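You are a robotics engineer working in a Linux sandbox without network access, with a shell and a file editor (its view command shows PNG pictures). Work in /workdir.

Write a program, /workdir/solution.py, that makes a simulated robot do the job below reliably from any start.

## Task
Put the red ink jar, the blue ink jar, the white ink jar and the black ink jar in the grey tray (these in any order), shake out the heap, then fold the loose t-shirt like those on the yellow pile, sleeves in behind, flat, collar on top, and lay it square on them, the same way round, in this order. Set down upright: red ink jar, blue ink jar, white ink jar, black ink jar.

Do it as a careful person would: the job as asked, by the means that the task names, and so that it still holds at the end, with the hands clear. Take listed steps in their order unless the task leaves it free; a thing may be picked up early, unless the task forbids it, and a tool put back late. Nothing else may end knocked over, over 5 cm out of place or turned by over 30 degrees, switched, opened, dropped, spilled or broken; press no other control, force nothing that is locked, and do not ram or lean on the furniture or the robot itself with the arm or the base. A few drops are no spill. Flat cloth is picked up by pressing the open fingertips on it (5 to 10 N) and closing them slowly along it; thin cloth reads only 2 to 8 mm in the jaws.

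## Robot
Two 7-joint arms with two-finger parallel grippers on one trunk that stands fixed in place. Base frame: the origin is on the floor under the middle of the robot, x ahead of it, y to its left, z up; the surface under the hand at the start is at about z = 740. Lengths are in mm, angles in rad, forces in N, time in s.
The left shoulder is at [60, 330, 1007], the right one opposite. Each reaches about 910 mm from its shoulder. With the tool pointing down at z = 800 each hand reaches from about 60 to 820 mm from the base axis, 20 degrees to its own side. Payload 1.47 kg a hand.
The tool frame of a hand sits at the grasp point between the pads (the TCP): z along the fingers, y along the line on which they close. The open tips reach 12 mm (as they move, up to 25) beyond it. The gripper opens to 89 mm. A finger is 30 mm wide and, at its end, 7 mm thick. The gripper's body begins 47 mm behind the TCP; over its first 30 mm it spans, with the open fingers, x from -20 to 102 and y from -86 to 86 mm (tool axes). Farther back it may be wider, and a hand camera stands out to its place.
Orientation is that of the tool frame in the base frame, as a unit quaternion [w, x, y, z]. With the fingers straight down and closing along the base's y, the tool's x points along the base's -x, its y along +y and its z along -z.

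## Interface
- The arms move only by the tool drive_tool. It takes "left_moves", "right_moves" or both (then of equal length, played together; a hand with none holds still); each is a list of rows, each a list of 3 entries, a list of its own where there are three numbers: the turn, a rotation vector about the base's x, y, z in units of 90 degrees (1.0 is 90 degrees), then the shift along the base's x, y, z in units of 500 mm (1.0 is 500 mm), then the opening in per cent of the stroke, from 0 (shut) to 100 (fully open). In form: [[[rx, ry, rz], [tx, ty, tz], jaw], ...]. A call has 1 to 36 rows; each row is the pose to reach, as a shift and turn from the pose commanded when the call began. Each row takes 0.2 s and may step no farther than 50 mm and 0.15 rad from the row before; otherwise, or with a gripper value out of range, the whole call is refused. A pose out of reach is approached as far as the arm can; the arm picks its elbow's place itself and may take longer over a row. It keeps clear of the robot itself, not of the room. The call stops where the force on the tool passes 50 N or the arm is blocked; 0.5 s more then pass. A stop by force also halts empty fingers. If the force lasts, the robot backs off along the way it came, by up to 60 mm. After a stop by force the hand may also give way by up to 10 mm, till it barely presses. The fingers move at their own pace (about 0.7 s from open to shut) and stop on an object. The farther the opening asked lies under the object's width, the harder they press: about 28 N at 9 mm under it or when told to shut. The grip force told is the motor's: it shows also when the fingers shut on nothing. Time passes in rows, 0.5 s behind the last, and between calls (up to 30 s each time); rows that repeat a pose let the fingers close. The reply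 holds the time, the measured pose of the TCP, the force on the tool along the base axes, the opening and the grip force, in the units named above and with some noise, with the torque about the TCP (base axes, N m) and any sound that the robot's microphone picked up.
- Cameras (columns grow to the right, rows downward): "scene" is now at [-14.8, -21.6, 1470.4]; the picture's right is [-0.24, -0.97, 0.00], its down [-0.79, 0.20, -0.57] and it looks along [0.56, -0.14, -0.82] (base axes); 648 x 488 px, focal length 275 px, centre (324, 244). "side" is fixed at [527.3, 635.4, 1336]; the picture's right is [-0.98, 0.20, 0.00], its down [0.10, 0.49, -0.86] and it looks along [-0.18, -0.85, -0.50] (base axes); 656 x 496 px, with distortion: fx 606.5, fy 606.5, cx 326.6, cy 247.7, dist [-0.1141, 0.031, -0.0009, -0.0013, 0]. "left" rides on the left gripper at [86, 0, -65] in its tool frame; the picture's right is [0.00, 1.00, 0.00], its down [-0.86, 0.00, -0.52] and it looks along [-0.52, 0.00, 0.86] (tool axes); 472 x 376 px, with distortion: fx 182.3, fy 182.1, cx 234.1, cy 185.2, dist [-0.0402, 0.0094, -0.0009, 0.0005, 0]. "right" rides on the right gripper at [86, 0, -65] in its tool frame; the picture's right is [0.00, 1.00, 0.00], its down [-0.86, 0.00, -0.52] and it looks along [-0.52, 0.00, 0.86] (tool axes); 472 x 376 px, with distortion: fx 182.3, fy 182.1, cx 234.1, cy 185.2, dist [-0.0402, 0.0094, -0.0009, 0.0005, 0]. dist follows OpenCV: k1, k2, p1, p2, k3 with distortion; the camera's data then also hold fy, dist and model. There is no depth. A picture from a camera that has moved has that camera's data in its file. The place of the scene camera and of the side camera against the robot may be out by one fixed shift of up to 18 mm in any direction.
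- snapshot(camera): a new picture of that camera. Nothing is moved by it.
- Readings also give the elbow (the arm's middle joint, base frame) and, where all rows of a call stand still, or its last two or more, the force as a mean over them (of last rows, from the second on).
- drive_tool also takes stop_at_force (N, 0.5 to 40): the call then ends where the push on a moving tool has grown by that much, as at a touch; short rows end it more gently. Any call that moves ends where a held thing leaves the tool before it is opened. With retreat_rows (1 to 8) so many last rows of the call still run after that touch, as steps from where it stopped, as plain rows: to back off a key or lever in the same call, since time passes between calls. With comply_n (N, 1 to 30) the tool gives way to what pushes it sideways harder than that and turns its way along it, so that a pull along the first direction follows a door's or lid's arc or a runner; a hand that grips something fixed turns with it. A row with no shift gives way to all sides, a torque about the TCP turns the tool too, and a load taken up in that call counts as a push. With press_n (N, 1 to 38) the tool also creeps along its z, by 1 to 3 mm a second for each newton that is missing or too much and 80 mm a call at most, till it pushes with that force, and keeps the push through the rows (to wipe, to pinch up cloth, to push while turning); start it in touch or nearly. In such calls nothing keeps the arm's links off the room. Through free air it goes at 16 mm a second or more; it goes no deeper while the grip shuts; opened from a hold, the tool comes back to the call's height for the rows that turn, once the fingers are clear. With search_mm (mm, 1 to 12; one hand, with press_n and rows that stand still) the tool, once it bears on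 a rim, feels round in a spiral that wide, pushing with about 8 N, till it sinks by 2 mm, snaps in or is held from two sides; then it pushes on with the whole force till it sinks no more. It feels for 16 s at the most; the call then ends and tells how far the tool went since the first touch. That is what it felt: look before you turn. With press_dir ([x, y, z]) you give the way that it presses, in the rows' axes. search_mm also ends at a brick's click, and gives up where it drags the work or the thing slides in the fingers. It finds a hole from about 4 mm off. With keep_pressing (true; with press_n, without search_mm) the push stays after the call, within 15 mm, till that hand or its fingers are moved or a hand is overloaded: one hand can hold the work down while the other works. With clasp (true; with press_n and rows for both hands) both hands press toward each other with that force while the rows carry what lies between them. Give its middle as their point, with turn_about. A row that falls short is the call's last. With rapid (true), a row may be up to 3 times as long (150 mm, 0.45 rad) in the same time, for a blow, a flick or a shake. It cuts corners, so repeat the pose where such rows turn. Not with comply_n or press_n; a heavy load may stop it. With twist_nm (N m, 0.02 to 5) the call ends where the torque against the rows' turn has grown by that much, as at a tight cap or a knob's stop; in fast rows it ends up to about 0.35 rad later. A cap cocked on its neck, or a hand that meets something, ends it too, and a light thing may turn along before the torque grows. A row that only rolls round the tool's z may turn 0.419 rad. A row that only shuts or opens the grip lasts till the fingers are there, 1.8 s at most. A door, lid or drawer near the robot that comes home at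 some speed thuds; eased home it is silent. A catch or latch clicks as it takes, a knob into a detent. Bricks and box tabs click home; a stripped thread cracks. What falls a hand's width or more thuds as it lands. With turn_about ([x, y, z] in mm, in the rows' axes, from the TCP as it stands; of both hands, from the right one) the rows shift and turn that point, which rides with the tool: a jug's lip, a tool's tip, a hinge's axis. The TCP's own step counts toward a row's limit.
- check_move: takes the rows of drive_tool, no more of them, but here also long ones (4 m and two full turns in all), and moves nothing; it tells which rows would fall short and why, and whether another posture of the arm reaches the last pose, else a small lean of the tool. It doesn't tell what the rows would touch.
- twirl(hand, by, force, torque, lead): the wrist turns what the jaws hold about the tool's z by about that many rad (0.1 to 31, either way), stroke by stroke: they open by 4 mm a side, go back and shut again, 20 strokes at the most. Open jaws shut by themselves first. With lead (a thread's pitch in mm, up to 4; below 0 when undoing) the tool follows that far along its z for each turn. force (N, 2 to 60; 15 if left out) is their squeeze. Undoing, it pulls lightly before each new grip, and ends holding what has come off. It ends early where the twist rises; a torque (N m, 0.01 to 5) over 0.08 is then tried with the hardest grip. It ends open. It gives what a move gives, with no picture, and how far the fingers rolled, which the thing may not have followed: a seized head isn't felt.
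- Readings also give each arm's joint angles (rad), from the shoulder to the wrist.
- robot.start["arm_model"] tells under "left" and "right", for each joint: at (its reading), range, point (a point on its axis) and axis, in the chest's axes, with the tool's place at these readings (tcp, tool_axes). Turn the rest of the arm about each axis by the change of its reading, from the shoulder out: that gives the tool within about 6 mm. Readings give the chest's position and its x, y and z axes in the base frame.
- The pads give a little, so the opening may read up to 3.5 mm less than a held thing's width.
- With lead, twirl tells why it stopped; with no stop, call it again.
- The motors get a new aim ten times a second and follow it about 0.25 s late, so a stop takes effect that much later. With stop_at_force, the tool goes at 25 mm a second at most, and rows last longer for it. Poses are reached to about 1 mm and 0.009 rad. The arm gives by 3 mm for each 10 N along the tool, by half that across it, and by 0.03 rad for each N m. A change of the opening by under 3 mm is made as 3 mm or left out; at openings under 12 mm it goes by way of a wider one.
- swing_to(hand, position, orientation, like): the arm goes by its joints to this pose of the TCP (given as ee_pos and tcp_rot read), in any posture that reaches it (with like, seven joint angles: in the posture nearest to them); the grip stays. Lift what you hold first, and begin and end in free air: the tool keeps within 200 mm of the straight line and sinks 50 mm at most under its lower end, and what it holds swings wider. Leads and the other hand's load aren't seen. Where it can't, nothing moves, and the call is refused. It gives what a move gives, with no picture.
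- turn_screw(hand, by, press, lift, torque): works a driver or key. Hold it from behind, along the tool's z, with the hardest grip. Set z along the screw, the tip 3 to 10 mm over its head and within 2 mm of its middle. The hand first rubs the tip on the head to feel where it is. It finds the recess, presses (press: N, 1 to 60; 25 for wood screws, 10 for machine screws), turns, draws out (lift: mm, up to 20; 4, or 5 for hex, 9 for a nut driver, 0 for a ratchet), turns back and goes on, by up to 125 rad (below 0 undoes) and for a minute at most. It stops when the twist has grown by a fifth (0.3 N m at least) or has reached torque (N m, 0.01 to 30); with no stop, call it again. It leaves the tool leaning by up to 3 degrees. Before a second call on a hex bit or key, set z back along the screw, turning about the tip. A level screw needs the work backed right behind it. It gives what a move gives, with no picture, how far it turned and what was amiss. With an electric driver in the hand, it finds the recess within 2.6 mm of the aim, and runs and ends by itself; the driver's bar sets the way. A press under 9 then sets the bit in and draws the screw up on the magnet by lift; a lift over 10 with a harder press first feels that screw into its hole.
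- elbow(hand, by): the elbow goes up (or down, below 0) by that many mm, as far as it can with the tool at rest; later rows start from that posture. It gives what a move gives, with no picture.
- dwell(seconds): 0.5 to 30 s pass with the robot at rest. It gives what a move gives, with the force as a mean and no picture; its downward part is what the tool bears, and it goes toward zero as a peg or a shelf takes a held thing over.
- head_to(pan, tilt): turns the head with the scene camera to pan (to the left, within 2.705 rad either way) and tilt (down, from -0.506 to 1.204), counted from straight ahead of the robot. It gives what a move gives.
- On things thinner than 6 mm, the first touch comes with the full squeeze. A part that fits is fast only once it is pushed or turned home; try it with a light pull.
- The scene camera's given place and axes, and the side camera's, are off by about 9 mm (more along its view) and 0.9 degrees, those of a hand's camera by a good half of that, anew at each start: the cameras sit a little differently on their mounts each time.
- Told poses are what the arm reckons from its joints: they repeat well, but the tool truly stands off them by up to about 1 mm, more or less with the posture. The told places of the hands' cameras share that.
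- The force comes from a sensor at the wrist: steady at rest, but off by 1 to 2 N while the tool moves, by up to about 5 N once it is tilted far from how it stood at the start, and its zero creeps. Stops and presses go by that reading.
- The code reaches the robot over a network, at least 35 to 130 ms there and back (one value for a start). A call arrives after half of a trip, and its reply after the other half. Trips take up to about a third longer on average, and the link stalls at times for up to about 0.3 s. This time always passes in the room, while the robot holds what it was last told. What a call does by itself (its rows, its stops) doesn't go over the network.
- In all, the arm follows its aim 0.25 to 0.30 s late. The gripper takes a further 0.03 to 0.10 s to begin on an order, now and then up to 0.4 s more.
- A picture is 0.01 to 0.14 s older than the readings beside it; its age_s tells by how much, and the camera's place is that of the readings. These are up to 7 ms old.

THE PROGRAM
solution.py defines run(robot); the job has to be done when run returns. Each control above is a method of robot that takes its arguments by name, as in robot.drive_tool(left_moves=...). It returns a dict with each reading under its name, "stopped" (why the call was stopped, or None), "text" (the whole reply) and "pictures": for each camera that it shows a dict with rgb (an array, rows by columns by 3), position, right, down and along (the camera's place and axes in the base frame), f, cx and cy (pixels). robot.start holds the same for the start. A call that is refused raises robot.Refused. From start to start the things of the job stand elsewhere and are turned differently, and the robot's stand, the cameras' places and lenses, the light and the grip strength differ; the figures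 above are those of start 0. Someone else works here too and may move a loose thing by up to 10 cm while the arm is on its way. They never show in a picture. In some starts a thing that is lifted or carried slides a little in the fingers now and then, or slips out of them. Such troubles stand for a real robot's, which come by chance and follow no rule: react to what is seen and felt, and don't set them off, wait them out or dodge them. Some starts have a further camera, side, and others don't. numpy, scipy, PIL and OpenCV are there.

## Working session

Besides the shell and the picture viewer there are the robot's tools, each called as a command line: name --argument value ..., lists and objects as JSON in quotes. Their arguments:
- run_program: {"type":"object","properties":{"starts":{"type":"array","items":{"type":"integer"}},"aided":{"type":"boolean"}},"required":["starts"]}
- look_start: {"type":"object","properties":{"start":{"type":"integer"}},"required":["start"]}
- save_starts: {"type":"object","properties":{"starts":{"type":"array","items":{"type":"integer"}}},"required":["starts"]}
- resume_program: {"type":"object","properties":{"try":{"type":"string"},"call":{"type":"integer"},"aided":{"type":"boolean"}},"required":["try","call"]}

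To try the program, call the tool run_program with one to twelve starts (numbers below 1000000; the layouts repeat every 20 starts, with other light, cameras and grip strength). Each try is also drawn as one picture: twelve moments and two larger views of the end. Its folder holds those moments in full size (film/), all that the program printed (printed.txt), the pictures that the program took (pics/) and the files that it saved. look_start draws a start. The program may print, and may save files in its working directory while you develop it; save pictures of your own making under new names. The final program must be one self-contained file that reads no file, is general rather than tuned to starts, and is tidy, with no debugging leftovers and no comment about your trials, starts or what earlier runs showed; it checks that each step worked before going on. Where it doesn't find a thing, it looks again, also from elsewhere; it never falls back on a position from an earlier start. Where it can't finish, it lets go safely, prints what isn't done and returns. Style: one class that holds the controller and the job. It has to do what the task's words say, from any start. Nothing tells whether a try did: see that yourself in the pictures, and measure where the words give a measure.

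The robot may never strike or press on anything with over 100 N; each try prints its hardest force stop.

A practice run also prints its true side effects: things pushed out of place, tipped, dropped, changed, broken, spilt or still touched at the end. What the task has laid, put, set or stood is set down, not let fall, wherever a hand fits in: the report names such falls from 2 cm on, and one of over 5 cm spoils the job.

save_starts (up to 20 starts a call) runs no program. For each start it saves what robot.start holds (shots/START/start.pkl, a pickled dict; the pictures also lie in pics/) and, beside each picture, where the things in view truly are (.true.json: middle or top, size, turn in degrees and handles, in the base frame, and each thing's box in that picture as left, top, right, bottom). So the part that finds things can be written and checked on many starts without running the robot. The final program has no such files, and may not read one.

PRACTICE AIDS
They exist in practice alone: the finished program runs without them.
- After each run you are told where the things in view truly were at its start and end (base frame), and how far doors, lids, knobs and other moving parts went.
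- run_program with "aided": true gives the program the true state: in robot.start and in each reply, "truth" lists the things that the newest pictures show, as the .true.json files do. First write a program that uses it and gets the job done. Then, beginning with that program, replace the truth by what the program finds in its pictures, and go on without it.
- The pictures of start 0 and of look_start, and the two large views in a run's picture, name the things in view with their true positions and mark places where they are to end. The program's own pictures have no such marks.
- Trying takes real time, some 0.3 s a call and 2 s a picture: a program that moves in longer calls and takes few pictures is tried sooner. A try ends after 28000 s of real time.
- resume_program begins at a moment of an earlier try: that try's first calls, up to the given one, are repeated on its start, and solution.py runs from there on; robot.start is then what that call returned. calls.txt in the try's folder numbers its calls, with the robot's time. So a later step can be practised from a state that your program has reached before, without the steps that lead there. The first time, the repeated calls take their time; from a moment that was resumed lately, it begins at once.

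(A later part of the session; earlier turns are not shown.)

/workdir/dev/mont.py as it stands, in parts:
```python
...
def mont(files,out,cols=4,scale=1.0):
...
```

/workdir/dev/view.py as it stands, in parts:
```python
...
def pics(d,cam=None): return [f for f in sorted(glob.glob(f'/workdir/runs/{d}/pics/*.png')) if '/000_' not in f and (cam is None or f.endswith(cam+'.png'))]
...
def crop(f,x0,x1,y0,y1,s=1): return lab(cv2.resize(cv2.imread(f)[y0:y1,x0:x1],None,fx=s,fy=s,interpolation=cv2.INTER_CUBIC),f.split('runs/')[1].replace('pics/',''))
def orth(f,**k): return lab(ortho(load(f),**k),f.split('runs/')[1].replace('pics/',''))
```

```bash
cd /workdir && cat src/e_shake.py src/f_fold.py
```

```text
    # --------------------------------------------------------- handling of cloth

    def pinch(self, grasps, jaw=36.0, height=0.0, over=70.0):
        """Press the open fingertips on cloth and close them.  A grasp is the spot where they meet,
        the yaw, the lean, and the side from which one finger sweeps in while the other stays."""
        approach, close = {}, {}
        for hand, (spot, yaw, lean, sweep) in grasps.items():
            start = spot + sweep * jaw / 2
            approach[hand] = [self.tips_at(hand, start, z, yaw, lean, jaw) for z in (over, height + 14)]
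            close[hand] = ([self.tips_at(hand, start, z, yaw, lean, jaw) for z in (height + 7, height, height)]
                           + [self.tips_at(hand, spot, height, yaw, lean)] * 3)
        if self.move(approach, FAST) and self.move(close) and self.holds_cloth(grasps):
            return True
        self.let_go(dict.fromkeys(grasps, np.zeros(2)))
        return False

    def edge_grasp(self, edge, outward, near_yaw, lean=(0, 0), bite=18.0):
        return edge - outward * bite, self.yaw_along(outward, near_yaw), lean, outward

    def let_go(self, ways, jaw=30.0):
        """Open the fingers and draw each hand away to the side on which the cloth's edge is to fall."""
        paths = {}
        for hand, way in ways.items():
            opened = self.shifted(hand, *(way * jaw / 2), 2, jaw)
            away = self.shifted(hand, *(way * (jaw / 2 + 14)), 25, jaw)
            paths[hand] = [opened, opened, away, away + [0, 0, 45, 0, 0, 0, 0]]
        self.move(paths)

    def look_at_shirt(self, z=3.0):
        """The loose shirt as seen from above, or None."""
        for offset in ((0, 0), (70, 0), (-50, -90), (40, 110)):
            spot = np.array([575, self.lane]) + offset
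            picture = self.look_from("left", self.viewpoint("left", spot, 460, lean=(11, 0)))
            pieces = self.cloth_pieces(picture, self.table["left"] + z, spot - [50, 0], 400, self.pile_footprint(14))
            if pieces and not pieces[0]["cut"]:
                return pieces[0]
        return None

    # --------------------------------------------------------------- shaking out

    def corners(self, outline):
        """Indices of the convex corners of an outline that runs counter-clockwise."""
        before = np.roll(outline, 24, 0) - outline
        after = np.roll(outline, -24, 0) - outline
        angle = (self.bearing(before.T) - self.bearing(after.T)) % 360
        sharpest = np.min([np.roll(angle, shift) for shift in range(-14, 15)], 0)
        return np.flatnonzero((angle == sharpest) & (angle < 130))

    def find_hem(self, shirt):
        """The hem's two corners, counter-clockwise, if it lies free: a straight edge between square corners."""
        outline = shirt["outline"]
        corners = self.corners(outline)
        best, hem = 1.0, None
        for first in corners:
            rolled = np.roll(outline, -first, 0)
            for last in (corners - first) % len(outline):
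                chord = rolled[last] - rolled[0]
                if not HEM_WIDTH[0] < np.linalg.norm(chord) < HEM_WIDTH[1]:
                    continue
                inward = self.left_of(self.unit(chord))
                bow = np.abs((rolled[:last] - rolled[0]) @ inward).max()
                sides = (rolled[-40] - rolled[0], rolled[(last + 40) % len(rolled)] - rolled[last])
                skew = max(np.degrees(np.arccos(np.clip(self.unit(side) @ inward, -1, 1))) for side in sides)
                if max(bow / 28, skew / 35) < best:
                    best, hem = max(bow / 28, skew / 35), (rolled[0], rolled[last])
        return hem

    def flat_frame(self, shirt, hem):
        """The frame of a shirt that lies open: the hem's middle, the way to the collar and its size; else None."""
        origin = np.mean(hem, 0)
        along = self.left_of(self.unit(hem[1] - hem[0]))
        stations, low, high = self.profile(shirt["outline"], origin, along, -self.left_of(along), 15, 200)
        if len(stations) < 35:
            return None
        slope, offset = self.fit_line(stations, (low + high) / 2)
        origin, along = origin - offset * self.left_of(along), self.unit(along - slope * self.left_of(along))
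        frame = {"origin": origin, "along": along, "across": -self.left_of(along), "half": np.median(high - low) / 2}
        frame["length"] = ((shirt["outline"] - origin) @ along).max()
        _, low, high = self.profile(shirt["outline"], origin, along, frame["across"], 15, frame["length"] - 80)
        whole = min(-low.max(), high.min()) > frame["half"] - 16 and 2 * frame["half"] > HEM_WIDTH[0] + 25
        return frame if whole and SHIRT_LENGTH[0] < frame["length"] < SHIRT_LENGTH[1] else None

    def between_hands(self, x, z, half, lean=0.0, y=None):
        """Poses of both hands that hold an edge level across the lane."""
        y = self.lane if y is None else y
        return {hand: self.pose(x, y + SIDE[hand] * half, self.table[hand] + z, self.aim[hand][3], (lean, 0))
                for hand in HANDS}

    def sweep(self, stages, step):
        return self.move({hand: [stage[hand] for stage in stages] for hand in HANDS}, step)

    def spread_by_ends(self, shirt):
        """Take the two ends of the heap, stretch and shake the shirt between them, and lay it down."""
        hull = cv2.convexHull(shirt["outline"].astype(np.float32))[:, 0].astype(float)
        spans = np.linalg.norm(hull[:, None] - hull, axis=-1)
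        ends = sorted(hull[list(np.unravel_index(spans.argmax(), spans.shape))], key=lambda xy: -xy[1])
        outward = self.unit(ends[0] - ends[1])
        grasps = {hand: self.edge_grasp(end, SIDE[hand] * outward, 180, bite=38) for hand, end in zip(HANDS, ends)}
        if not self.pinch(grasps, jaw=45, height=3, over=130):
            return False
        half = max(spans.max() / 2 - 30, 110)
        raised = {hand: self.pose(560, self.lane + SIDE[hand] * half, self.table[hand] + 300, 180, (10, 0))
                  for hand in HANDS}
        self.sweep([raised], 80)
        self.move(
            {hand: [self.shifted(hand, dy=SIDE[hand] * (260 - half))] for hand in HANDS}, 5, stop_at_force=4)
        half = (self.aim["left"][1] - self.aim["right"][1]) / 2 - 5
        high, low = self.between_hands(650, 390, half, 25), self.between_hands(650, 330, half, 25)
        lay = [self.between_hands(640 - 40 * i, 340 - 43.3 * i, half, 25 - 25 * i / 6) for i in range(7)]
        self.sweep([high, high, low, high, high] + lay + [self.between_hands(x, z, half) for x, z in ((375, 57), (350, 35))], 80)
        self.let_go({hand: np.array([0, SIDE[hand]]) for hand in HANDS})
        return True

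    def take_hem(self, hem, left_first):
        """Pinch the hem's corners, with yaws that square up when the hem comes to lie across the lane."""
        corners = dict(zip(HANDS, hem if left_first else hem[::-1]))
        line = self.unit(corners["left"] - corners["right"])
        outward = -self.left_of(self.unit(hem[1] - hem[0]))
        turn = self.bearing(line) - 90
        turn = (turn + 180) % 360 - 180
        grasps = {}
        for hand, corner in corners.items():
            grasps[hand] = self.edge_grasp(corner - SIDE[hand] * line * 14, outward, (90 if turn > 25 else 270) + turn)
        return self.pinch(grasps), turn

    def shake_by_hem(self, hem, left_first):
        """Hang the shirt from its hem and shake it.  Lay it face down, or turn it where it faces the robot."""
        taken, turn = self.take_hem(hem, left_first)
        if not taken:
            return
        half = np.linalg.norm(hem[1] - hem[0]) / 2 - 13
        middle = np.mean(hem, 0)
        yaws = {hand: self.aim[hand][3] for hand in HANDS}
        self.sweep([self.hem_poses(middle + (np.array([500, self.lane]) - middle) * part, 30 + 200 * part, half,
                                   turn * (1 - part), {hand: yaws[hand] - turn for hand in HANDS})
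                    for part in (0.25, 0.5, 0.75, 1)], 90)
        high, low = self.between_hands(400, 490, half, 10), self.between_hands(400, 450, half, 10)
        self.sweep([high, low, high, high], 90)
        if self.holds_cloth(HANDS) and self.faces_robot():
            self.turn_hem(half)
            return
        stations = [(377, 480), (353, 470), (330, 460), (330, 460), (340, 442), (350, 425), (385, 397)]
        stations += [(420 + 270 * i / 7, 370 - 295 * i / 7) for i in range(8)] + [(712, 53), (735, 32)]
        self.sweep([self.between_hands(x, z, half, 10) for x, z in stations], 90)
        self.let_go(dict.fromkeys(HANDS, np.array([1.0, 0])))

    def hem_poses(self, middle, z, half, turn, yaws):
        """Poses of both hands on a hem that is turned by an angle from lying across the lane."""
        line = self.heading(90 + turn)
        return {hand: self.pose(*(middle + SIDE[hand] * half * line), self.table[hand] + z, yaws[hand] + turn)
                for hand in HANDS}

    def faces_robot(self):
        """Whether the head's camera sees the print on the shirt that hangs between the hands."""
        picture = self.snapshot("scene")
        x, z = self.aim["left"][0], self.aim["left"][2]
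        ys, zs = np.meshgrid(self.lane + np.arange(-100, 100, 2.0), z - np.arange(180, 420, 2.0))
        pixels = self.project(picture, np.dstack([np.full_like(ys, x), ys, zs])).astype(np.float32)
        masks = self.colour_masks(cv2.remap(np.asarray(picture["rgb"], np.float32), pixels, None, cv2.INTER_LINEAR))
        return masks["red"].sum() + masks["blue"].sum() > 40

    def turn_hem(self, half):
        """Lay the hem down lengthwise, so that the hands can take it the other way round."""
        yaws = {hand: self.aim[hand][3] for hand in HANDS}
        stages = [self.hem_poses(np.array([470, self.lane + 30]), 330, half, 0, yaws)]
        for part in np.arange(1, 7) / 6:
            middle = np.array([540, self.lane + 40 - (self.lane + 45) * part ** 1.5])
            stages.append(self.hem_poses(middle, 230 - 198 * part, half, -90 * part, yaws))
        self.sweep(stages, 80)
        self.let_go(dict.fromkeys(HANDS, np.array([0, -1.0])))

    def shake_out(self):
        """Work the heap until the shirt lies open, face down and collar toward the robot; returns its frame."""
        for _ in range(8):
            shirt = self.look_at_shirt()
            if shirt is None:
                return None
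            hem = self.find_hem(shirt)
            if hem is None:
                self.spread_by_ends(shirt)
                continue
            frame = self.flat_frame(shirt, hem)
            if frame and not self.shows_print(shirt) and frame["along"][0] < -0.97:
                return shirt, frame
            line = self.unit(hem[0] - hem[1])
            self.shake_by_hem(hem, line[1] > 0 if abs(line[1]) > 0.3 else line[0] < 0)
        return None

    # ------------------------------------------------------------------- folding

    @staticmethod
    def place(frame, across, along):
        return frame["origin"] + across * frame["across"] + along * frame["along"]

    def arc(self, hand, start, end, lean, rise, rows, peak=0.75):
        """Poses that carry pinched cloth over a fold, low enough to leave it slack."""
        yaw, first_lean = self.aim[hand][3], self.aim[hand][4:6]
        radius = np.linalg.norm(end - start) / 2
        poses = []
        for part in np.arange(1, rows + 1) / rows:
            done = (part + np.sin(np.pi * part / 2) ** 2) / 2
            poses.append(self.tips_at(hand, start + (end - start) * done, peak * radius * np.sin(np.pi * part) + rise * part,
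                                      yaw, first_lean + (lean - first_lean) * done))
        return poses

    def fold_side(self, shirt, frame, side, crease):
        """Fold one side in with its sleeve: the left hand has the hem's corner, the right one the sleeve."""
        outward = side * frame["across"]
        stations, _, reach = self.profile(shirt["outline"], frame["origin"], frame["along"], outward, 15, 370)
        corner = np.median(reach[stations < 40])
        tip = reach[stations > 250].max()
        sleeve = np.median(stations[(stations > 250) & (reach > tip - 6)])
        hem_lean = -frame["along"] * (8 if side > 0 else 22)
        grasps = {"left": self.edge_grasp(self.place(frame, side * corner, 18), outward, 180, hem_lean)}
        if side < 0:
            grasps["right"] = self.edge_grasp(self.place(frame, side * tip, sleeve), outward, 180)
        else:
            grasps["right"] = (self.place(frame, side * (tip - 14), sleeve), self.yaw_along(frame["along"], 270),
                               outward * 28, np.zeros(2))
        if not self.pinch(grasps):
            return False
        paths = {}
        for hand, (spot, _, lean, _) in grasps.items():
            end = spot - 2 * outward * ((spot - frame["origin"]) @ outward - crease)
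            paths[hand] = self.arc(hand, spot, end, np.asarray(lean) + outward * self.P.get('flip', 0) * (not (side > 0 and hand == 'right')), 6, 8)
        folded = self.move(paths) and self.holds_cloth(HANDS)
        self.let_go(dict.fromkeys(HANDS, -outward))
        return folded

    def refit(self, shirt, frame, side):
        """The frame again after a fold, from the hem and the side that is still open."""
        stations, _, reach = self.profile(shirt["outline"], frame["origin"], frame["along"], side * frame["across"], 25, 200)
        slope, offset = self.fit_line(stations, side * (reach - frame["half"]))
        along = self.unit(frame["along"] + slope * frame["across"])
        frame = dict(frame, origin=self.place(frame, offset, 0), along=along, across=-self.left_of(along))
        hem = np.median(self.profile(shirt["outline"], frame["origin"], side * frame["across"], along, 0, 130)[1])
        return dict(frame, origin=self.place(frame, 0, hem))

    def strip_frame(self, shirt, frame):
        """The frame of the strip that is left when both sides are folded in."""
        stations, low, high = self.profile(shirt["outline"], frame["origin"], frame["along"], frame["across"], 20, 380)
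        slope, offset = self.fit_line(stations, (low + high) / 2)
        along = self.unit(frame["along"] + slope * frame["across"])
        frame = dict(frame, origin=self.place(frame, offset, 0), along=along, across=-self.left_of(along),
                     half=np.median(high - low) / 2, spread=np.ptp(low) + np.ptp(high))
        _, hem, collar = self.profile(shirt["outline"], frame["origin"], frame["across"], along, -70, 70)
        return dict(frame, origin=self.place(frame, 0, np.median(hem)), length=np.percentile(collar, 85) - np.median(hem))

    def fold_in_half(self, shirt, frame):
        """Take the shoulders and carry them over to the hem, so that the collar comes to lie on top."""
        inset = frame["half"] - 20
        bite = self.P.get('hbite', 22)
        crease = frame["length"] - self.length - 3
        grasps = {}
        for hand in HANDS:
            across = SIDE[hand] * inset
            shoulder = np.median(self.profile(shirt["outline"], frame["origin"], frame["across"], frame["along"], across - 10, across + 10)[2])
            grasps[hand] = self.edge_grasp(self.place(frame, across, shoulder), frame["along"], 180 + 90 * SIDE[hand], bite=bite)
        if not self.pinch(grasps, jaw=42, height=2):
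            return False
        paths = {}
        for hand, (spot, *_) in grasps.items():
            end = spot - 2 * frame["along"] * ((spot - frame["origin"]) @ frame["along"] - crease)
            paths[hand] = self.arc(hand, spot, end, -frame["along"] * self.P.get('hlean', 25), 12, 12)
        folded = self.move(paths) and self.holds_cloth(HANDS)
        self.let_go(dict.fromkeys(HANDS, -frame["along"]), 35)
        return folded

    def lay_on_pile(self, packet):
        """Hang the folded shirt from the middle of its fold and draw it onto the pile, collar first."""
        hand, pile = "left", self.pile
        bite, pick, drop = self.P.get('cbite', 28), self.P.get('pick', 0), self.P.get('drop', 45)
        fold = packet["centre"] - packet["ahead"] * packet["length"] / 2
        grasp = self.edge_grasp(fold, -packet["ahead"], 90, packet["ahead"] * pick, bite)
        if not self.pinch({hand: grasp}, jaw=bite + 22, height=1):
            return False
        hang = packet["length"] - bite
        ahead = pile["ahead"]
        yaw = self.yaw_along(ahead, 90)
        top = pile["top"] - self.table[hand]
        near = pile["centre"] - ahead * (packet["length"] / 2 - bite)
        far = near + ahead * hang
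        lift = [self.tips_at(hand, grasp[0] + packet["ahead"] * hang * 0.5 * part, (hang + top + 25) * part, grasp[1], grasp[2])
                for part in (0.1, 0.3, 0.65, 1)]
        over = self.tips_at(hand, far, hang + top + 25, yaw, ahead * 15)
        self.move({hand: lift + [over, over]})
        self.shot('hang')
        lay = []
        for part in np.arange(0, 11) / 10:
            bulge = 0.3 * part * (1 - part)
            lay.append(self.tips_at(hand, far - ahead * hang * (part + bulge), top + 4 + hang * (1 - part + bulge), yaw,
                                    ahead * (15 + (drop - 15) * part)))
        self.move({hand: lay})
        jaw = self.opening(hand) + 14
        opened = self.tips_at(hand, near + ahead * 5, top + 3, yaw, ahead * drop, jaw)
        back = self.tips_at(hand, near - ahead * (bite + 15), top + 6, yaw, ahead * drop, jaw)
        self.move({hand: [opened, opened, (opened + back) / 2, back, back + [*(-15 * ahead), 40, 0, 0, 0, 0]]})
        return True
```

```bash
cd /workdir && cat dev/x.py dev/params.py dev/hook.py dev/mock.py dev/view.py dev/cam.py dev/ed.py dev/lg.sh dev/build.sh dev/mont.py
```

```text
    def run(self):
        P = self.P
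        self.state.update(self.robot.head_to(pan=0.1, tilt=0.85))
        self.park()
        self.feel_table({'left': np.array([350., 230]), 'right': np.array([350., -40])})
        self.log('table', self.table)
        self.log('jars', self.put_jars_in_tray())
        self.log('pile', self.measure_pile(), self.mount['left'].round(2), self.brief(self.pile), self.tr('folded yellow t-shirt'))
        self.length = P.get('len', 215)
        shirt, frame = self.shake_out()
        self.log('flat', self.brief(frame), self.tr())
        crease = P.get('crease', 93)
        for side in (-1, 1):
            for _ in range(2):
                ok = self.fold_side(shirt, frame, side, crease)
                shirt = self.look_at_shirt(6)
                frame = self.refit(shirt, frame, 1) if side < 0 or not ok else self.strip_frame(shirt, frame)
                self.log('side', side, ok, self.brief(frame), self.tr())
                if ok: break
        ok = self.fold_in_half(shirt, frame)
        packet = self.folded_shirt(self.place(frame, 0, 100), self.table['left'] + 12)
        self.log('half', ok, self.brief(packet), self.tr())
        ok = self.lay_on_pile(packet)
        res = self.folded_shirt(self.pile['centre'], self.pile['top'] + 10)
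        self.log('laid', ok, self.brief(res), self.tr())
        self.snapshot('side'); self.park()

PARAMS = {0: {}, 1: dict(flip=25), 2: dict(pick=30), 3: dict(flip=25, pick=20, cbite=35), 5: dict(hlean=35, drop=30), 8: dict(flip=25, hbite=16, drop=55, cbite=20), 4: {}, 6: dict(flip=25, pick=40, drop=50)}

import time, traceback
LOG = open('log.txt', 'w')
IDS={(408, -345): 0, (468, -407): 1, (432, -324): 2, (428, -320): 3, (353, -299): 4, (393, -345): 5, (446, -400): 6, (425, -429): 7, (431, -424): 8, (425, -476): 9, (463, -398): 10, (485, -378): 11, (415, -372): 12, (456, -426): 13, (412, -423): 14, (429, -416): 15, (407, -400): 16, (401, -409): 17, (461, -427): 18, (376, -270): 19}
class Dev(Job):
    def __init__(self, robot):
        self.t0 = time.time(); self.truth = {}; self.calls = 0
        super().__init__(robot)
        p = robot.start['right_ee_pos']
        self.k = min(IDS.items(), key=lambda kv: np.hypot(kv[0][0]-p[0], kv[0][1]-p[1]))[1]
        self.P = PARAMS.get(self.k, {})
    def log(self, *a): print(f"[{self.state['time_s']:.1f} w{time.time()-self.t0:.0f}]", *a, file=LOG, flush=True)
    def brief(self, d): return None if d is None else {k: np.round(v, 3 if k in ('ahead','along') else 1).tolist() for k, v in d.items() if np.size(v) <= 2 and k not in ('across','cut','red','blue','print')}
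    def tr(self, name='yellow t-shirt'):
        t = self.truth.get(name); return t and {k: v for k, v in t.items() if k not in ('name', 'box')}
    def shot(self, what): self.snapshot('scene'); self.snapshot('side'); self.log(what, self.tr())
    def snapshot(self, camera):
        p = super().snapshot(camera)
        for t in self.state.get('truth', []): self.truth[t['name']] = t
        return p
    def play(self, tracks, options):
        import sys
        ok = super().play(tracks, options)
        f = sys._getframe(1); names = []
        while f and len(names) < 2:
            if f.f_code.co_name not in ('move', '<genexpr>', 'sweep'): names.append(f.f_code.co_name)
            f = f.f_back
        if not ok or names[0] not in ('look_from',):
            self.log('   ', '<'.join(names), 'ok' if ok else 'SHORT', *[f"| {h[0].upper()} {self.measured(h, self.aim[h][3], 0)[:6].round().astype(int).tolist()} F{np.round(self.state[h+'_ft_force'],1).tolist()} o{self.state[h+'_opening']} g{self.state[h+'_grip_force']}" + ('' if ok else f" want {t[-1][:6].round().astype(int).tolist()}") for h, t in tracks.items()], (self.state['stopped'] or '')[:150], '' if ok or self.state['stopped'] else self.state['text'][:300].replace('\n', ' '))
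        return ok
    def find_lids(self, picture, centre, half):
        l = super().find_lids(picture, centre, half)
        self.log('  lids err', {c: (xy - self.truth[c+' ink jar']['centre'][:2]).round().tolist() if c+' ink jar' in self.truth else xy.round().tolist() for c, xy in l.items()})
        return l
    def find_tray(self, picture, centre, half):
        t = super().find_tray(picture, centre, half)
        self.log('  tray', self.brief(t), self.tr('grey tray') and (self.tr('grey tray')['centre'], self.tr('grey tray')['yaw']))
        return t
    def find_hem(self, shirt):
        h = super().find_hem(shirt)
        self.log('  hem', h and np.round(h).tolist(), self.brief(shirt), self.tr())
        return h
def run(robot):
    try: Dev(robot).run()
    except Exception: print(traceback.format_exc()[-900:]); print(traceback.format_exc(), file=LOG, flush=True)
import sys; sys.path.insert(0,'/workdir/dev'); sys.path.insert(0,'/workdir')
import numpy as np, os
from view import *
from scipy.spatial.transform import Rotation as Rot
os.makedirs('/tmp/mock',exist_ok=True); os.chdir('/tmp/mock')
import solution
class Mock:
    class Refused(Exception): pass
    def __init__(s,k=0):
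        s.start=start(k); s.st=dict(s.start); s.t=0; s.pics=[]; s.cloth=3.0
    def drive_tool(s,left_moves=None,right_moves=None,rapid=False,**kw):
        for h,m in (('left',left_moves),('right',right_moves)):
            if m is None: continue
            assert 1<=len(m)<=36
            p0=np.array(s.st[h+'_ee_pos'],float); w,x,y,z=s.st[h+'_tcp_rot']; r0=Rot.from_quat([x,y,z,w]); pp,rp=p0,r0
            for r,t,j in m:
                p=p0+np.array(t)*500; R=Rot.from_rotvec(np.array(r)*np.pi/2)*r0
                assert np.linalg.norm(p-pp)<=(150 if rapid else 50) and (R*rp.inv()).magnitude()<=(.45 if rapid else .15),(h,p-pp,(R*rp.inv()).magnitude())
                wrist=p-R.apply([0,0,1])*300; d=np.linalg.norm(wrist-[60,330 if h=='left' else -330,1007])
                if d>s.worst: print('   far',h,p.round(),round(d))
                pp,rp=p,R
            x,y,z,w=rp.as_quat(); s.st[h+'_ee_pos']=pp; s.st[h+'_tcp_rot']=[w,x,y,z]; s.st[h+'_opening']=max(j*.89,s.cloth)
        s.st['time_s']+=0.2*len(left_moves or right_moves)+0.6
        return dict(s.st,stopped=None)
    worst=722
    def snapshot(s,camera): return dict(s.st,pictures={camera:s.pics.pop(0) if s.pics else s.start['pictures'][camera]})
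    def head_to(s,**k): return dict(s.st)
def P(p): return dict(p,mount=np.zeros(6),free=np.ones(p['rgb'].shape[:2],np.uint8))
import sys,glob,numpy as np,cv2
sys.path.insert(0,'/workdir/dev')
from cam import *; from mont import mont
def pics(d,cam=None): return [f for f in sorted(glob.glob(f'/workdir/runs/{d}/pics/*.png')) if '/000_' not in f and (cam is None or f.endswith(cam+'.png'))]
def lab(im,t): cv2.putText(im,t,(3,im.shape[0]-6),0,0.5,(255,255,0),1); return im
def crop(f,x0,x1,y0,y1,s=1): return lab(cv2.resize(cv2.imread(f)[y0:y1,x0:x1],None,fx=s,fy=s,interpolation=cv2.INTER_CUBIC),f.split('runs/')[1].replace('pics/',''))
def orth(f,**k): return lab(ortho(load(f),**k),f.split('runs/')[1].replace('pics/',''))
import numpy as np, cv2, pickle, json
def project(p,P):
    P=np.asarray(P,float); d=P-np.asarray(p['position'])
    z=d@np.asarray(p['along']); z=np.where(z>1,z,np.nan)
    x=d@np.asarray(p['right'])/z; y=d@np.asarray(p['down'])/z
    if 'dist' in p:
        k1,k2,p1,p2,k3=p['dist']; r2=x*x+y*y; k=1+k1*r2+k2*r2**2+k3*r2**3
        x,y=x*k+2*p1*x*y+p2*(r2+2*x*x), y*k+p1*(r2+2*y*y)+2*p2*x*y
    return np.stack([p['f']*x+p['cx'],p.get('fy',p['f'])*y+p['cy']],-1)
def ortho(p,z=740,xr=(200,1000),yr=(-550,850),res=1.0,grid=True):
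    xs=np.arange(xr[1],xr[0],-res); ys=np.arange(yr[1],yr[0],-res)
    X,Y=np.meshgrid(xs,ys,indexing='ij')
    uv=np.nan_to_num(project(p,np.stack([X,Y,np.full_like(X,z)],-1)),nan=-99).astype(np.float32)
    im=cv2.remap(np.ascontiguousarray(p['rgb'][...,::-1]),uv[...,0],uv[...,1],cv2.INTER_CUBIC)
    if grid:
        for x in range(int(np.ceil(xr[0]/100))*100,int(xr[1]),100):
            r=int((xr[1]-x)/res); cv2.line(im,(0,r),(12,r),(0,255,0),1); cv2.putText(im,str(x),(14,r+4),0,0.4,(0,255,0),1)
            for y in range(int(np.ceil(yr[0]/100))*100,int(yr[1]),100):
                c=int((yr[1]-y)/res); cv2.drawMarker(im,(c,r),(0,255,0),cv2.MARKER_CROSS,5,1)
        for y in range(int(np.ceil(yr[0]/100))*100,int(yr[1]),100):
            c=int((yr[1]-y)/res); cv2.putText(im,str(y),(c-12,12),0,0.4,(0,255,0),1)
    return im
def load(f):
    p=json.load(open(f.replace('.png','.json'))); p['rgb']=cv2.imread(f)[...,::-1].copy()
    for k in ('position','right','down','along'): p[k]=np.array(p[k])
    return p
def start(s): return pickle.load(open(f'/workdir/shots/{s}/start.pkl','rb'))
def true(s,cam='scene'):
    t=json.load(open(f'/workdir/shots/{s}/pics/000_{cam}.true.json'))
    return {x['name']:x for x in (t if isinstance(t,list) else t['things'])}
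def sub(f,a,b):
    f='/workdir/'+f; s=open(f).read(); assert s.count(a)==1,(f,a,s.count(a)); open(f,'w').write(s.replace(a,b))
def between(f,a,b,new):
    f='/workdir/'+f; s=open(f).read(); i=s.index(a); j=s.index(b,i) if b else len(s); open(f,'w').write(s[:i]+new+s[j:])
# usage: lg.sh run from-pattern to-pattern
sed -n "/$2/,/$3/p" /workdir/runs/$1/log.txt | sed -e "s/'//g; s/\.0\([],} ]\)/\1/g; s/, /,/g; s/  */ /g; s/ w[0-9]*\]/]/" | cut -c1-${4:-210}
cd /workdir; cat src/[a-f]_*.py dev/x.py dev/params.py dev/hook.py > solution.py; python -m py_compile solution.py
import sys, cv2, numpy as np
def mont(files,out,cols=4,scale=1.0):
    ims=[cv2.imread(f) if isinstance(f,str) else f for f in files]
    ims=[cv2.resize(i,None,fx=scale,fy=scale,interpolation=cv2.INTER_AREA if scale<1 else cv2.INTER_CUBIC) for i in ims]
    h=max(i.shape[0] for i in ims); w=max(i.shape[1] for i in ims)
    rows=(len(ims)+cols-1)//cols
    M=np.zeros((rows*h,cols*w,3),np.uint8)
    for k,i in enumerate(ims):
        r,c=divmod(k,cols); M[r*h:r*h+i.shape[0],c*w:c*w+i.shape[1]]=i
        if isinstance(files[k],str): cv2.putText(M,files[k][-28:],(c*w+3,r*h+14),0,0.45,(0,255,0),1)
    cv2.imwrite(out,M)
if __name__=='__main__':
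    mont(sys.argv[4:],sys.argv[1],int(sys.argv[2]),float(sys.argv[3]))
```

View /workdir/start0/pics/000_scene.png

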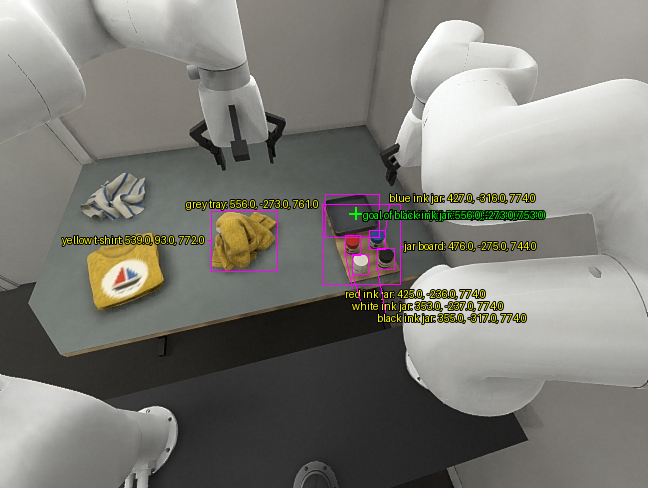

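```bash
cd /workdir && ls runs && sh dev/lg.sh 008_start4 "\] pile" "zzzz" 260 | head -90
```

```text
002_start1
003_start0
004_start0
004_start1
004_start4
004_start6
005_start0
005_start1
005_start4
006_start0
006_start1
006_start11
006_start13
006_start2
006_start3
006_start6
006_start7
007_start0
007_start1
007_start10
007_start12
007_start2
007_start3
007_start5
007_start8
008_start0
008_start1
008_start2
008_start3
008_start4
008_start5
008_start6
008_start8
[127.9] pile True [-0.3 -1.42 -0.69 -0.09 0.41 0.54] {area: 36450,centre: [497.6,436.7],ahead: [0.98,-0.201],width: 180.8,length: 213.5,top: 761.5} {centre: [504,433,750],size: [189,229,21],yaw: -103,tilt: 0,foot_top_z: [738,762]}
[131.9] hem None {area: 26896.5,centre: [533.6,78.8]} {centre: [533,75,772],corners: [[434,119,742],[604,-24,744],[634,24,744],[485,192,748]],top_z: 851,own_corners: [[612,80,741],[540,71,741],[484,173,741],[588,-2,741]],lies_open: 0.2,neck: [449,97,745]}
[134.2] pinch<spread_by_ends ok | L [490,171,782,211,0,0] F[0.1,0.6,-0.2] o44.9 g0.1 | R [597,-4,780,211,0,0] F[0,0.3,0] o44.9 g0 
[137.3] pinch<spread_by_ends ok | L [502,153,768,211,0,0] F[0.1,0,0.6] o3.6 g27.9 | R [586,16,770,211,0,0] F[-1,0.6,4.4] o5.3 g17.3 
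[139.3] spread_by_ends<shake_out ok | L [560,186,1040,180,10,0] F[-0.1,0.4,0] o3.6 g27.8 | R [560,-35,1039,180,10,0] F[-0.2,0.6,-0.7] o4.3 g27.8 
[144.2] spread_by_ends<shake_out SHORT | L [560,279,1040,180,10,0] F[-0.1,-3.1,-0.6] o3.6 g27.8 want [560,335,1039,180,10,0] | R [559,-129,1039,180,10,0] F[-0.1,3.8,-0.5] o5 g27.6 want [560,-185,1039,180,10,0] stopped in row 22 (right hand): the force on the t
[147.7] spread_by_ends<shake_out ok | L [350,275,775,180,0,0] F[0.3,-1.5,0] o3.6 g28.1 | R [351,-125,776,180,0,0] F[0.3,2.4,1.1] o4.3 g27.6 
[149.2] let_go<spread_by_ends ok | L [350,305,844,180,0,0] F[0.1,0.1,0] o29.7 g0.1 | R [351,-155,844,180,0,0] F[0.1,0.2,-0.1] o29.7 g0.1 
[157.8] hem [[626,-80],[591,216]] {area: 90618.8,centre: [466.6,53.5]} {centre: [421,48,747],corners: [[307,271,742],[327,-139,750],[625,-87,742],[594,222,751]],top_z: 768,own_corners: [[625,-87,742],[594,222,751],[328,274,741],[343,-133,747]],lies_open: 0.69,
[160.6] pinch<take_hem ok | L [592,204,778,277,0,0] F[0.4,0.3,0.1] o36 g0.1 | R [625,-68,780,277,1,0] F[-0.1,0.2,0] o35.6 g0 
[162.4] pinch<take_hem ok | L [575,202,767,277,0,0] F[0.8,-0.2,3.4] o2.3 g27.8 | R [608,-70,767,277,0,0] F[0.4,0.6,2.1] o2 g28 
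[164.5] shake_by_hem<shake_out ok | L [501,213,968,270,0,0] F[0,0,-0.4] o2.3 g28 | R [501,-63,968,270,0,0] F[0,0.4,-0.1] o2 g27.6 
[166.5] shake_by_hem<shake_out ok | L [400,213,1229,270,10,0] F[0,0.2,0] o2.3 g27.3 | R [401,-62,1229,270,10,0] F[-0.1,0.4,0.4] o2 g27.6 
[169.3] turn_hem<shake_by_hem ok | L [678,-1,772,180,1,0] F[0.8,0.6,1.2] o2.3 g28.3 | R [405,-6,772,180,0,0] F[0.3,0.2,2.6] o2 g27.6 
[170.8] let_go<turn_hem ok | L [676,-33,841,180,0,0] F[0.3,0.4,0.1] o29.7 g0.1 | R [404,-35,841,180,0,0] F[-0.5,0,0] o30 g0.1 
[175] hem None {area: 62589.4,centre: [518.1,70.9]} {centre: [504,68,753],corners: [[463,244,762],[391,-72,747],[692,-16,751],[509,273,758]],top_z: 781,own_corners: [[391,-11,749],[692,-16,751],[472,255,770],[422,-65,751]],lies_open: 0.46,neck: [448,113,742]}
[176.9] pinch<spread_by_ends ok | L [506,255,780,166,0,0] F[0.2,0.3,-0.1] o45.2 g0.1 | R [428,-68,780,166,0,0] F[-0.1,0.3,-0.1] o45.2 g0 
[179.2] pinch<spread_by_ends ok | L [502,233,769,166,0,0] F[0.6,0.2,3.5] o4.3 g27.4 | R [435,-46,769,166,0,0] F[0.3,0.5,4.8] o6.3 g7.2 
[180.9] spread_by_ends<shake_out ok | L [560,228,1039,180,10,0] F[0.2,-0.3,-0.7] o4.3 g28.2 | R [562,-77,1038,180,10,-1] F[-0.1,0.1,-0.5] o6.3 g7.6 
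[183.6] spread_by_ends<shake_out SHORT | L [560,266,1039,180,10,0] F[0.2,-3.5,0.1] o4.3 g27.5 want [560,335,1039,180,10,0] | R [561,-116,1039,180,10,0] F[-0.2,3.8,-0.5] o6.9 g7.8 want [560,-185,1039,180,10,0] stopped in row 11 (right hand): the force on the to
[187.2] spread_by_ends<shake_out ok | L [350,262,775,180,0,0] F[0.8,-1.5,0.3] o4.3 g27.7 | R [352,-112,776,180,0,0] F[-0.2,2.5,0.1] o6.3 g7.1 
[188.6] let_go<spread_by_ends ok | L [350,292,845,180,0,0] F[0.1,0.2,-0.1] o30.4 g0 | R [350,-142,844,180,0,0] F[0.2,0.3,0.2] o29.7 g0 
[197.9] hem [[660,-100],[654,200]] {area: 119300.6,centre: [469.5,53.6]} {centre: [441,56,744],corners: [[331,278,765],[303,-120,742],[657,-109,750],[662,198,748]],top_z: 777,own_corners: [[657,-109,750],[653,193,744],[331,278,765],[339,-132,755]],lies_open: 0
[200.4] pinch<take_hem ok | L [654,187,778,271,-1,0] F[0.4,0.6,0] o36 g0.1 | R [659,-87,778,271,0,0] F[-0.4,0.3,-0.1] o37 g0 
[202.2] pinch<take_hem ok | L [638,186,768,271,0,0] F[0.9,0.5,4.4] o2.6 g28.2 | R [642,-87,767,271,0,0] F[1.1,0.3,4.2] o2.3 g27.8 
[204.3] shake_by_hem<shake_out ok | L [500,213,969,270,0,0] F[0.4,0.3,-0.3] o2.6 g27.9 | R [500,-64,968,270,0,0] F[-0.3,0.4,-0.1] o2.3 g27.7 
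[206.3] shake_by_hem<shake_out ok | L [400,213,1230,270,10,0] F[0.4,0.6,-0.1] o2.6 g28.2 | R [400,-64,1230,270,10,0] F[-0.3,0.3,0.2] o2.3 g27.9 
[209.2] turn_hem<shake_by_hem ok | L [676,-3,768,180,0,1] F[0.1,0.8,0.7] o2.6 g27.7 | R [404,-7,771,180,0,0] F[-0.4,-0.2,3.8] o2.3 g28.3 
[211.4] let_go<turn_hem ok | L [677,-33,841,180,0,0] F[0.1,0.5,0.1] o29.7 g0 | R [403,-35,841,180,0,0] F[-0.1,0.2,0.1] o30.4 g0 
[215.7] hem [[694,0],[509,274]] {area: 60966,centre: [524.4,70.8]} {centre: [514,68,753],corners: [[390,90,752],[461,-105,743],[696,0,746],[539,273,745]],top_z: 781,own_corners: [[391,-43,752],[680,-11,747],[506,275,753],[451,-82,752]],lies_open: 0.45,neck: [4
[218.7] pinch<take_hem ok | L [517,263,778,124,0,0] F[0.3,0.2,0.2] o36 g0 | R [686,12,780,124,0,0] F[-0.2,0.3,0.1] o36 g0 
[220.8] pinch<take_hem ok | L [504,253,768,124,1,0] F[-0.3,0.3,6.3] o5 g22.6 | R [671,1,767,124,0,0] F[-0.2,0.4,1.9] o2.3 g28.6 
[222.9] shake_by_hem<shake_out ok | L [500,228,970,90,0,0] F[0.1,0.3,-0.4] o4.3 g28.3 | R [500,-78,969,90,0,0] F[-0.1,0.2,-0.2] o2.3 g27.8 
[225] shake_by_hem<shake_out ok | L [400,228,1229,90,11,0] F[0.2,0.3,-0.4] o4.3 g28.4 | R [400,-78,1229,90,10,0] F[0,0.3,-0.2] o2.3 g28.2 
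[229.5] turn_hem<shake_by_hem ok | L [692,-4,772,0,0,0] F[-0.1,0.7,0.2] o4 g28.3 | R [388,-7,771,0,0,0] F[0.1,0.2,0.4] o2.3 g27.8 
[231.6] let_go<turn_hem SHORT | L [691,-28,790,0,0,0] F[0.1,0.4,0.2] o30 g0.1 want [692,-34,841,0,0,0] | R [387,-37,795,0,0,0] F[0,0.3,0.1] o30.4 g0.1 want [388,-34,841,0,0,0] time_s: 231.6 left_ee_pos: [690.7,-27.9,789.5] left_tcp_rot: [0.001,0.003,1,-0.003] 
[233.2] look_from<look_at_shirt SHORT | L [689,-27,835,0,0,0] F[0,0.3,0.2] o30 g0 want [503,75,1119,180,11,0] | R [388,-35,860,0,0,0] F[-0.3,0.1,-0.1] o30.4 g0 want [430,-250,999,180,0,0] time_s: 233.2 left_ee_pos: [688.8,-27.3,834.8] left_tcp_rot: [0.003,0.00
[239.5] hem None {area: 58041,centre: [525.6,70.2]} {centre: [526,63,755],corners: [[376,179,753],[499,-114,749],[707,-16,760],[558,208,747]],top_z: 790,own_corners: [[499,-114,749],[368,-27,742],[707,-16,760],[396,175,748]],lies_open: 0.43,neck: [613,138,742]
[244.2] pinch<spread_by_ends ok | L [398,170,782,239,0,0] F[0,0.7,0] o44.9 g0.1 | R [696,-8,781,239,0,0] F[-0.2,0.3,0.1] o43.9 g0.1 
[246.1] pinch<spread_by_ends SHORT | L [418,158,770,239,0,0] F[0.3,0.2,0.3] o7.6 g7.1 want [417,158,767,239,0,0] | R [687,-2,769,239,0,0] F[-0.5,0.1,2.7] o3.3 g27.9 want [676,3,767,239,0,0] time_s: 246.1 left_ee_pos: [417.7,157.9,769.6] left_tcp_rot: [-0.001,0
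[248.2] let_go<pinch ok | L [418,158,839,239,0,0] F[0.1,0.4,0] o29.7 g0.1 | R [686,-2,837,239,0,0] F[-0.2,0.3,-0.1] o30 g0.1 
[249.5] look_from<look_at_shirt SHORT | L [446,130,945,220,4,0] F[0.4,0.5,-0.2] o49.5 g0 want [503,75,1119,180,11,0] | R [680,-9,861,237,0,0] F[-0.4,0.3,0] o30 g0.1 want [430,-250,999,180,0,0] time_s: 249.5 left_ee_pos: [445.6,130.1,945.3] left_tcp_rot: [0.008
[251.2] hem None {area: 55542.4,centre: [525.3,69.4]} {centre: [528,62,755],corners: [[392,166,745],[499,-114,749],[697,-12,759],[563,208,746]],top_z: 789,own_corners: [[499,-114,749],[369,-26,742],[697,-12,759],[412,161,749]],lies_open: 0.43,neck: [614,136,74
[252.8] pinch<spread_by_ends SHORT | L [480,110,1044,196,7,0] F[0.3,0.6,-0.4] o74.2 g0.2 want [435,181,780,228,0,0] | R [678,-9,867,236,-1,0] F[-0.3,0.4,0.1] o35.3 g0 want [655,-16,780,228,0,0] time_s: 252.8 left_ee_pos: [480.4,110.1,1043.5] left_tcp_rot: [0.0
[254.2] let_go<pinch ok | L [481,110,1112,196,7,0] F[0.8,0.2,-0.8] o30.4 g0.2 | R [678,-11,935,236,-1,0] F[0.3,-0.2,-0.9] o30 g0.1 
[259.7] hem None {area: 56835,centre: [528.7,67.8]} {centre: [528,62,755],corners: [[392,166,745],[499,-114,749],[697,-12,759],[563,208,746]],top_z: 789,own_corners: [[499,-114,749],[369,-26,742],[697,-12,759],[412,161,749]],lies_open: 0.43,neck: [614,136,742]
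[262.5] pinch<spread_by_ends ok | L [436,182,780,231,0,0] F[0.1,0.3,-0.1] o45.2 g0.1 | R [678,-19,781,231,0,0] F[-0.3,0.3,0.5] o45.2 g0.1 
[264.3] pinch<spread_by_ends ok | L [453,166,769,231,0,0] F[0.5,0,2.8] o7.3 g6.8 | R [662,-5,770,230,0,0] F[0.7,0.2,4.4] o4 g27.9 
[266.4] spread_by_ends<shake_out ok | L [560,218,1038,180,10,0] F[0,0.3,0] o6.9 g5.3 | R [560,-68,1040,180,10,0] F[-0.2,0.4,-0.2] o4 g27.7 
[269.2] spread_by_ends<shake_out SHORT | L [560,258,1038,180,10,-1] F[-0.2,-3.3,-0.6] o7.3 g6.3 want [560,335,1039,180,10,0] | R [560,-108,1039,180,10,0] F[0,4,0] o4 g28.2 want [560,-185,1039,180,10,0] stopped in row 11 (left hand): the force on the tool chang
[272.8] spread_by_ends<shake_out ok | L [351,254,777,180,0,0] F[0.3,-2.5,0.8] o6.9 g6.1 | R [350,-106,776,180,0,0] F[0.2,3.4,1] o4 g27.8 
[274.9] let_go<spread_by_ends ok | L [351,283,846,180,0,0] F[0.3,0.4,-0.2] o30 g0.1 | R [351,-134,845,180,0,0] F[-0.1,0.4,0] o30 g0 
Traceback (most recent call last):
 File "solution.py",line 901,in run
 try: Dev(robot).run()
 ~~~~~~~~~~~~~~^^
 File "solution.py",line 839,in run
 shirt,frame = self.shake_out()
 ^^^^^^^^^^^^
TypeError: cannot unpack non-iterable NoneType object
```

```bash
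cd /workdir && python - <<'E'
import sys; sys.path.insert(0,'dev')
from view import *
fs=pics('008_start4'); print([f.split('/')[-1] for f in fs][-26:])
L=[f for f in fs if f.endswith('left.png')]
ims=[orth(f,xr=(230,830),yr=(-250,380),res=1.6) for f in L[-13:]]
S=[crop(f,120,520,40,420) for f in fs if f.endswith('scene.png')]
mont(ims[:9]+S,'/tmp/a.png',4)
E
```

```text
['095_right.png', '099_right.png', '101_right.png', '105_right.png', '108_left.png', '112_left.png', '115_left.png', '119_left.png', '122_left.png', '126_left.png', '129_left.png', '133_left.png', '144_left.png', '148_left.png', '151_left.png', '157_scene.png', '162_left.png', '173_left.png', '176_left.png', '180_left.png', '185_scene.png', '190_left.png', '196_scene.png', '202_left.png', '208_left.png', '214_left.png']
```

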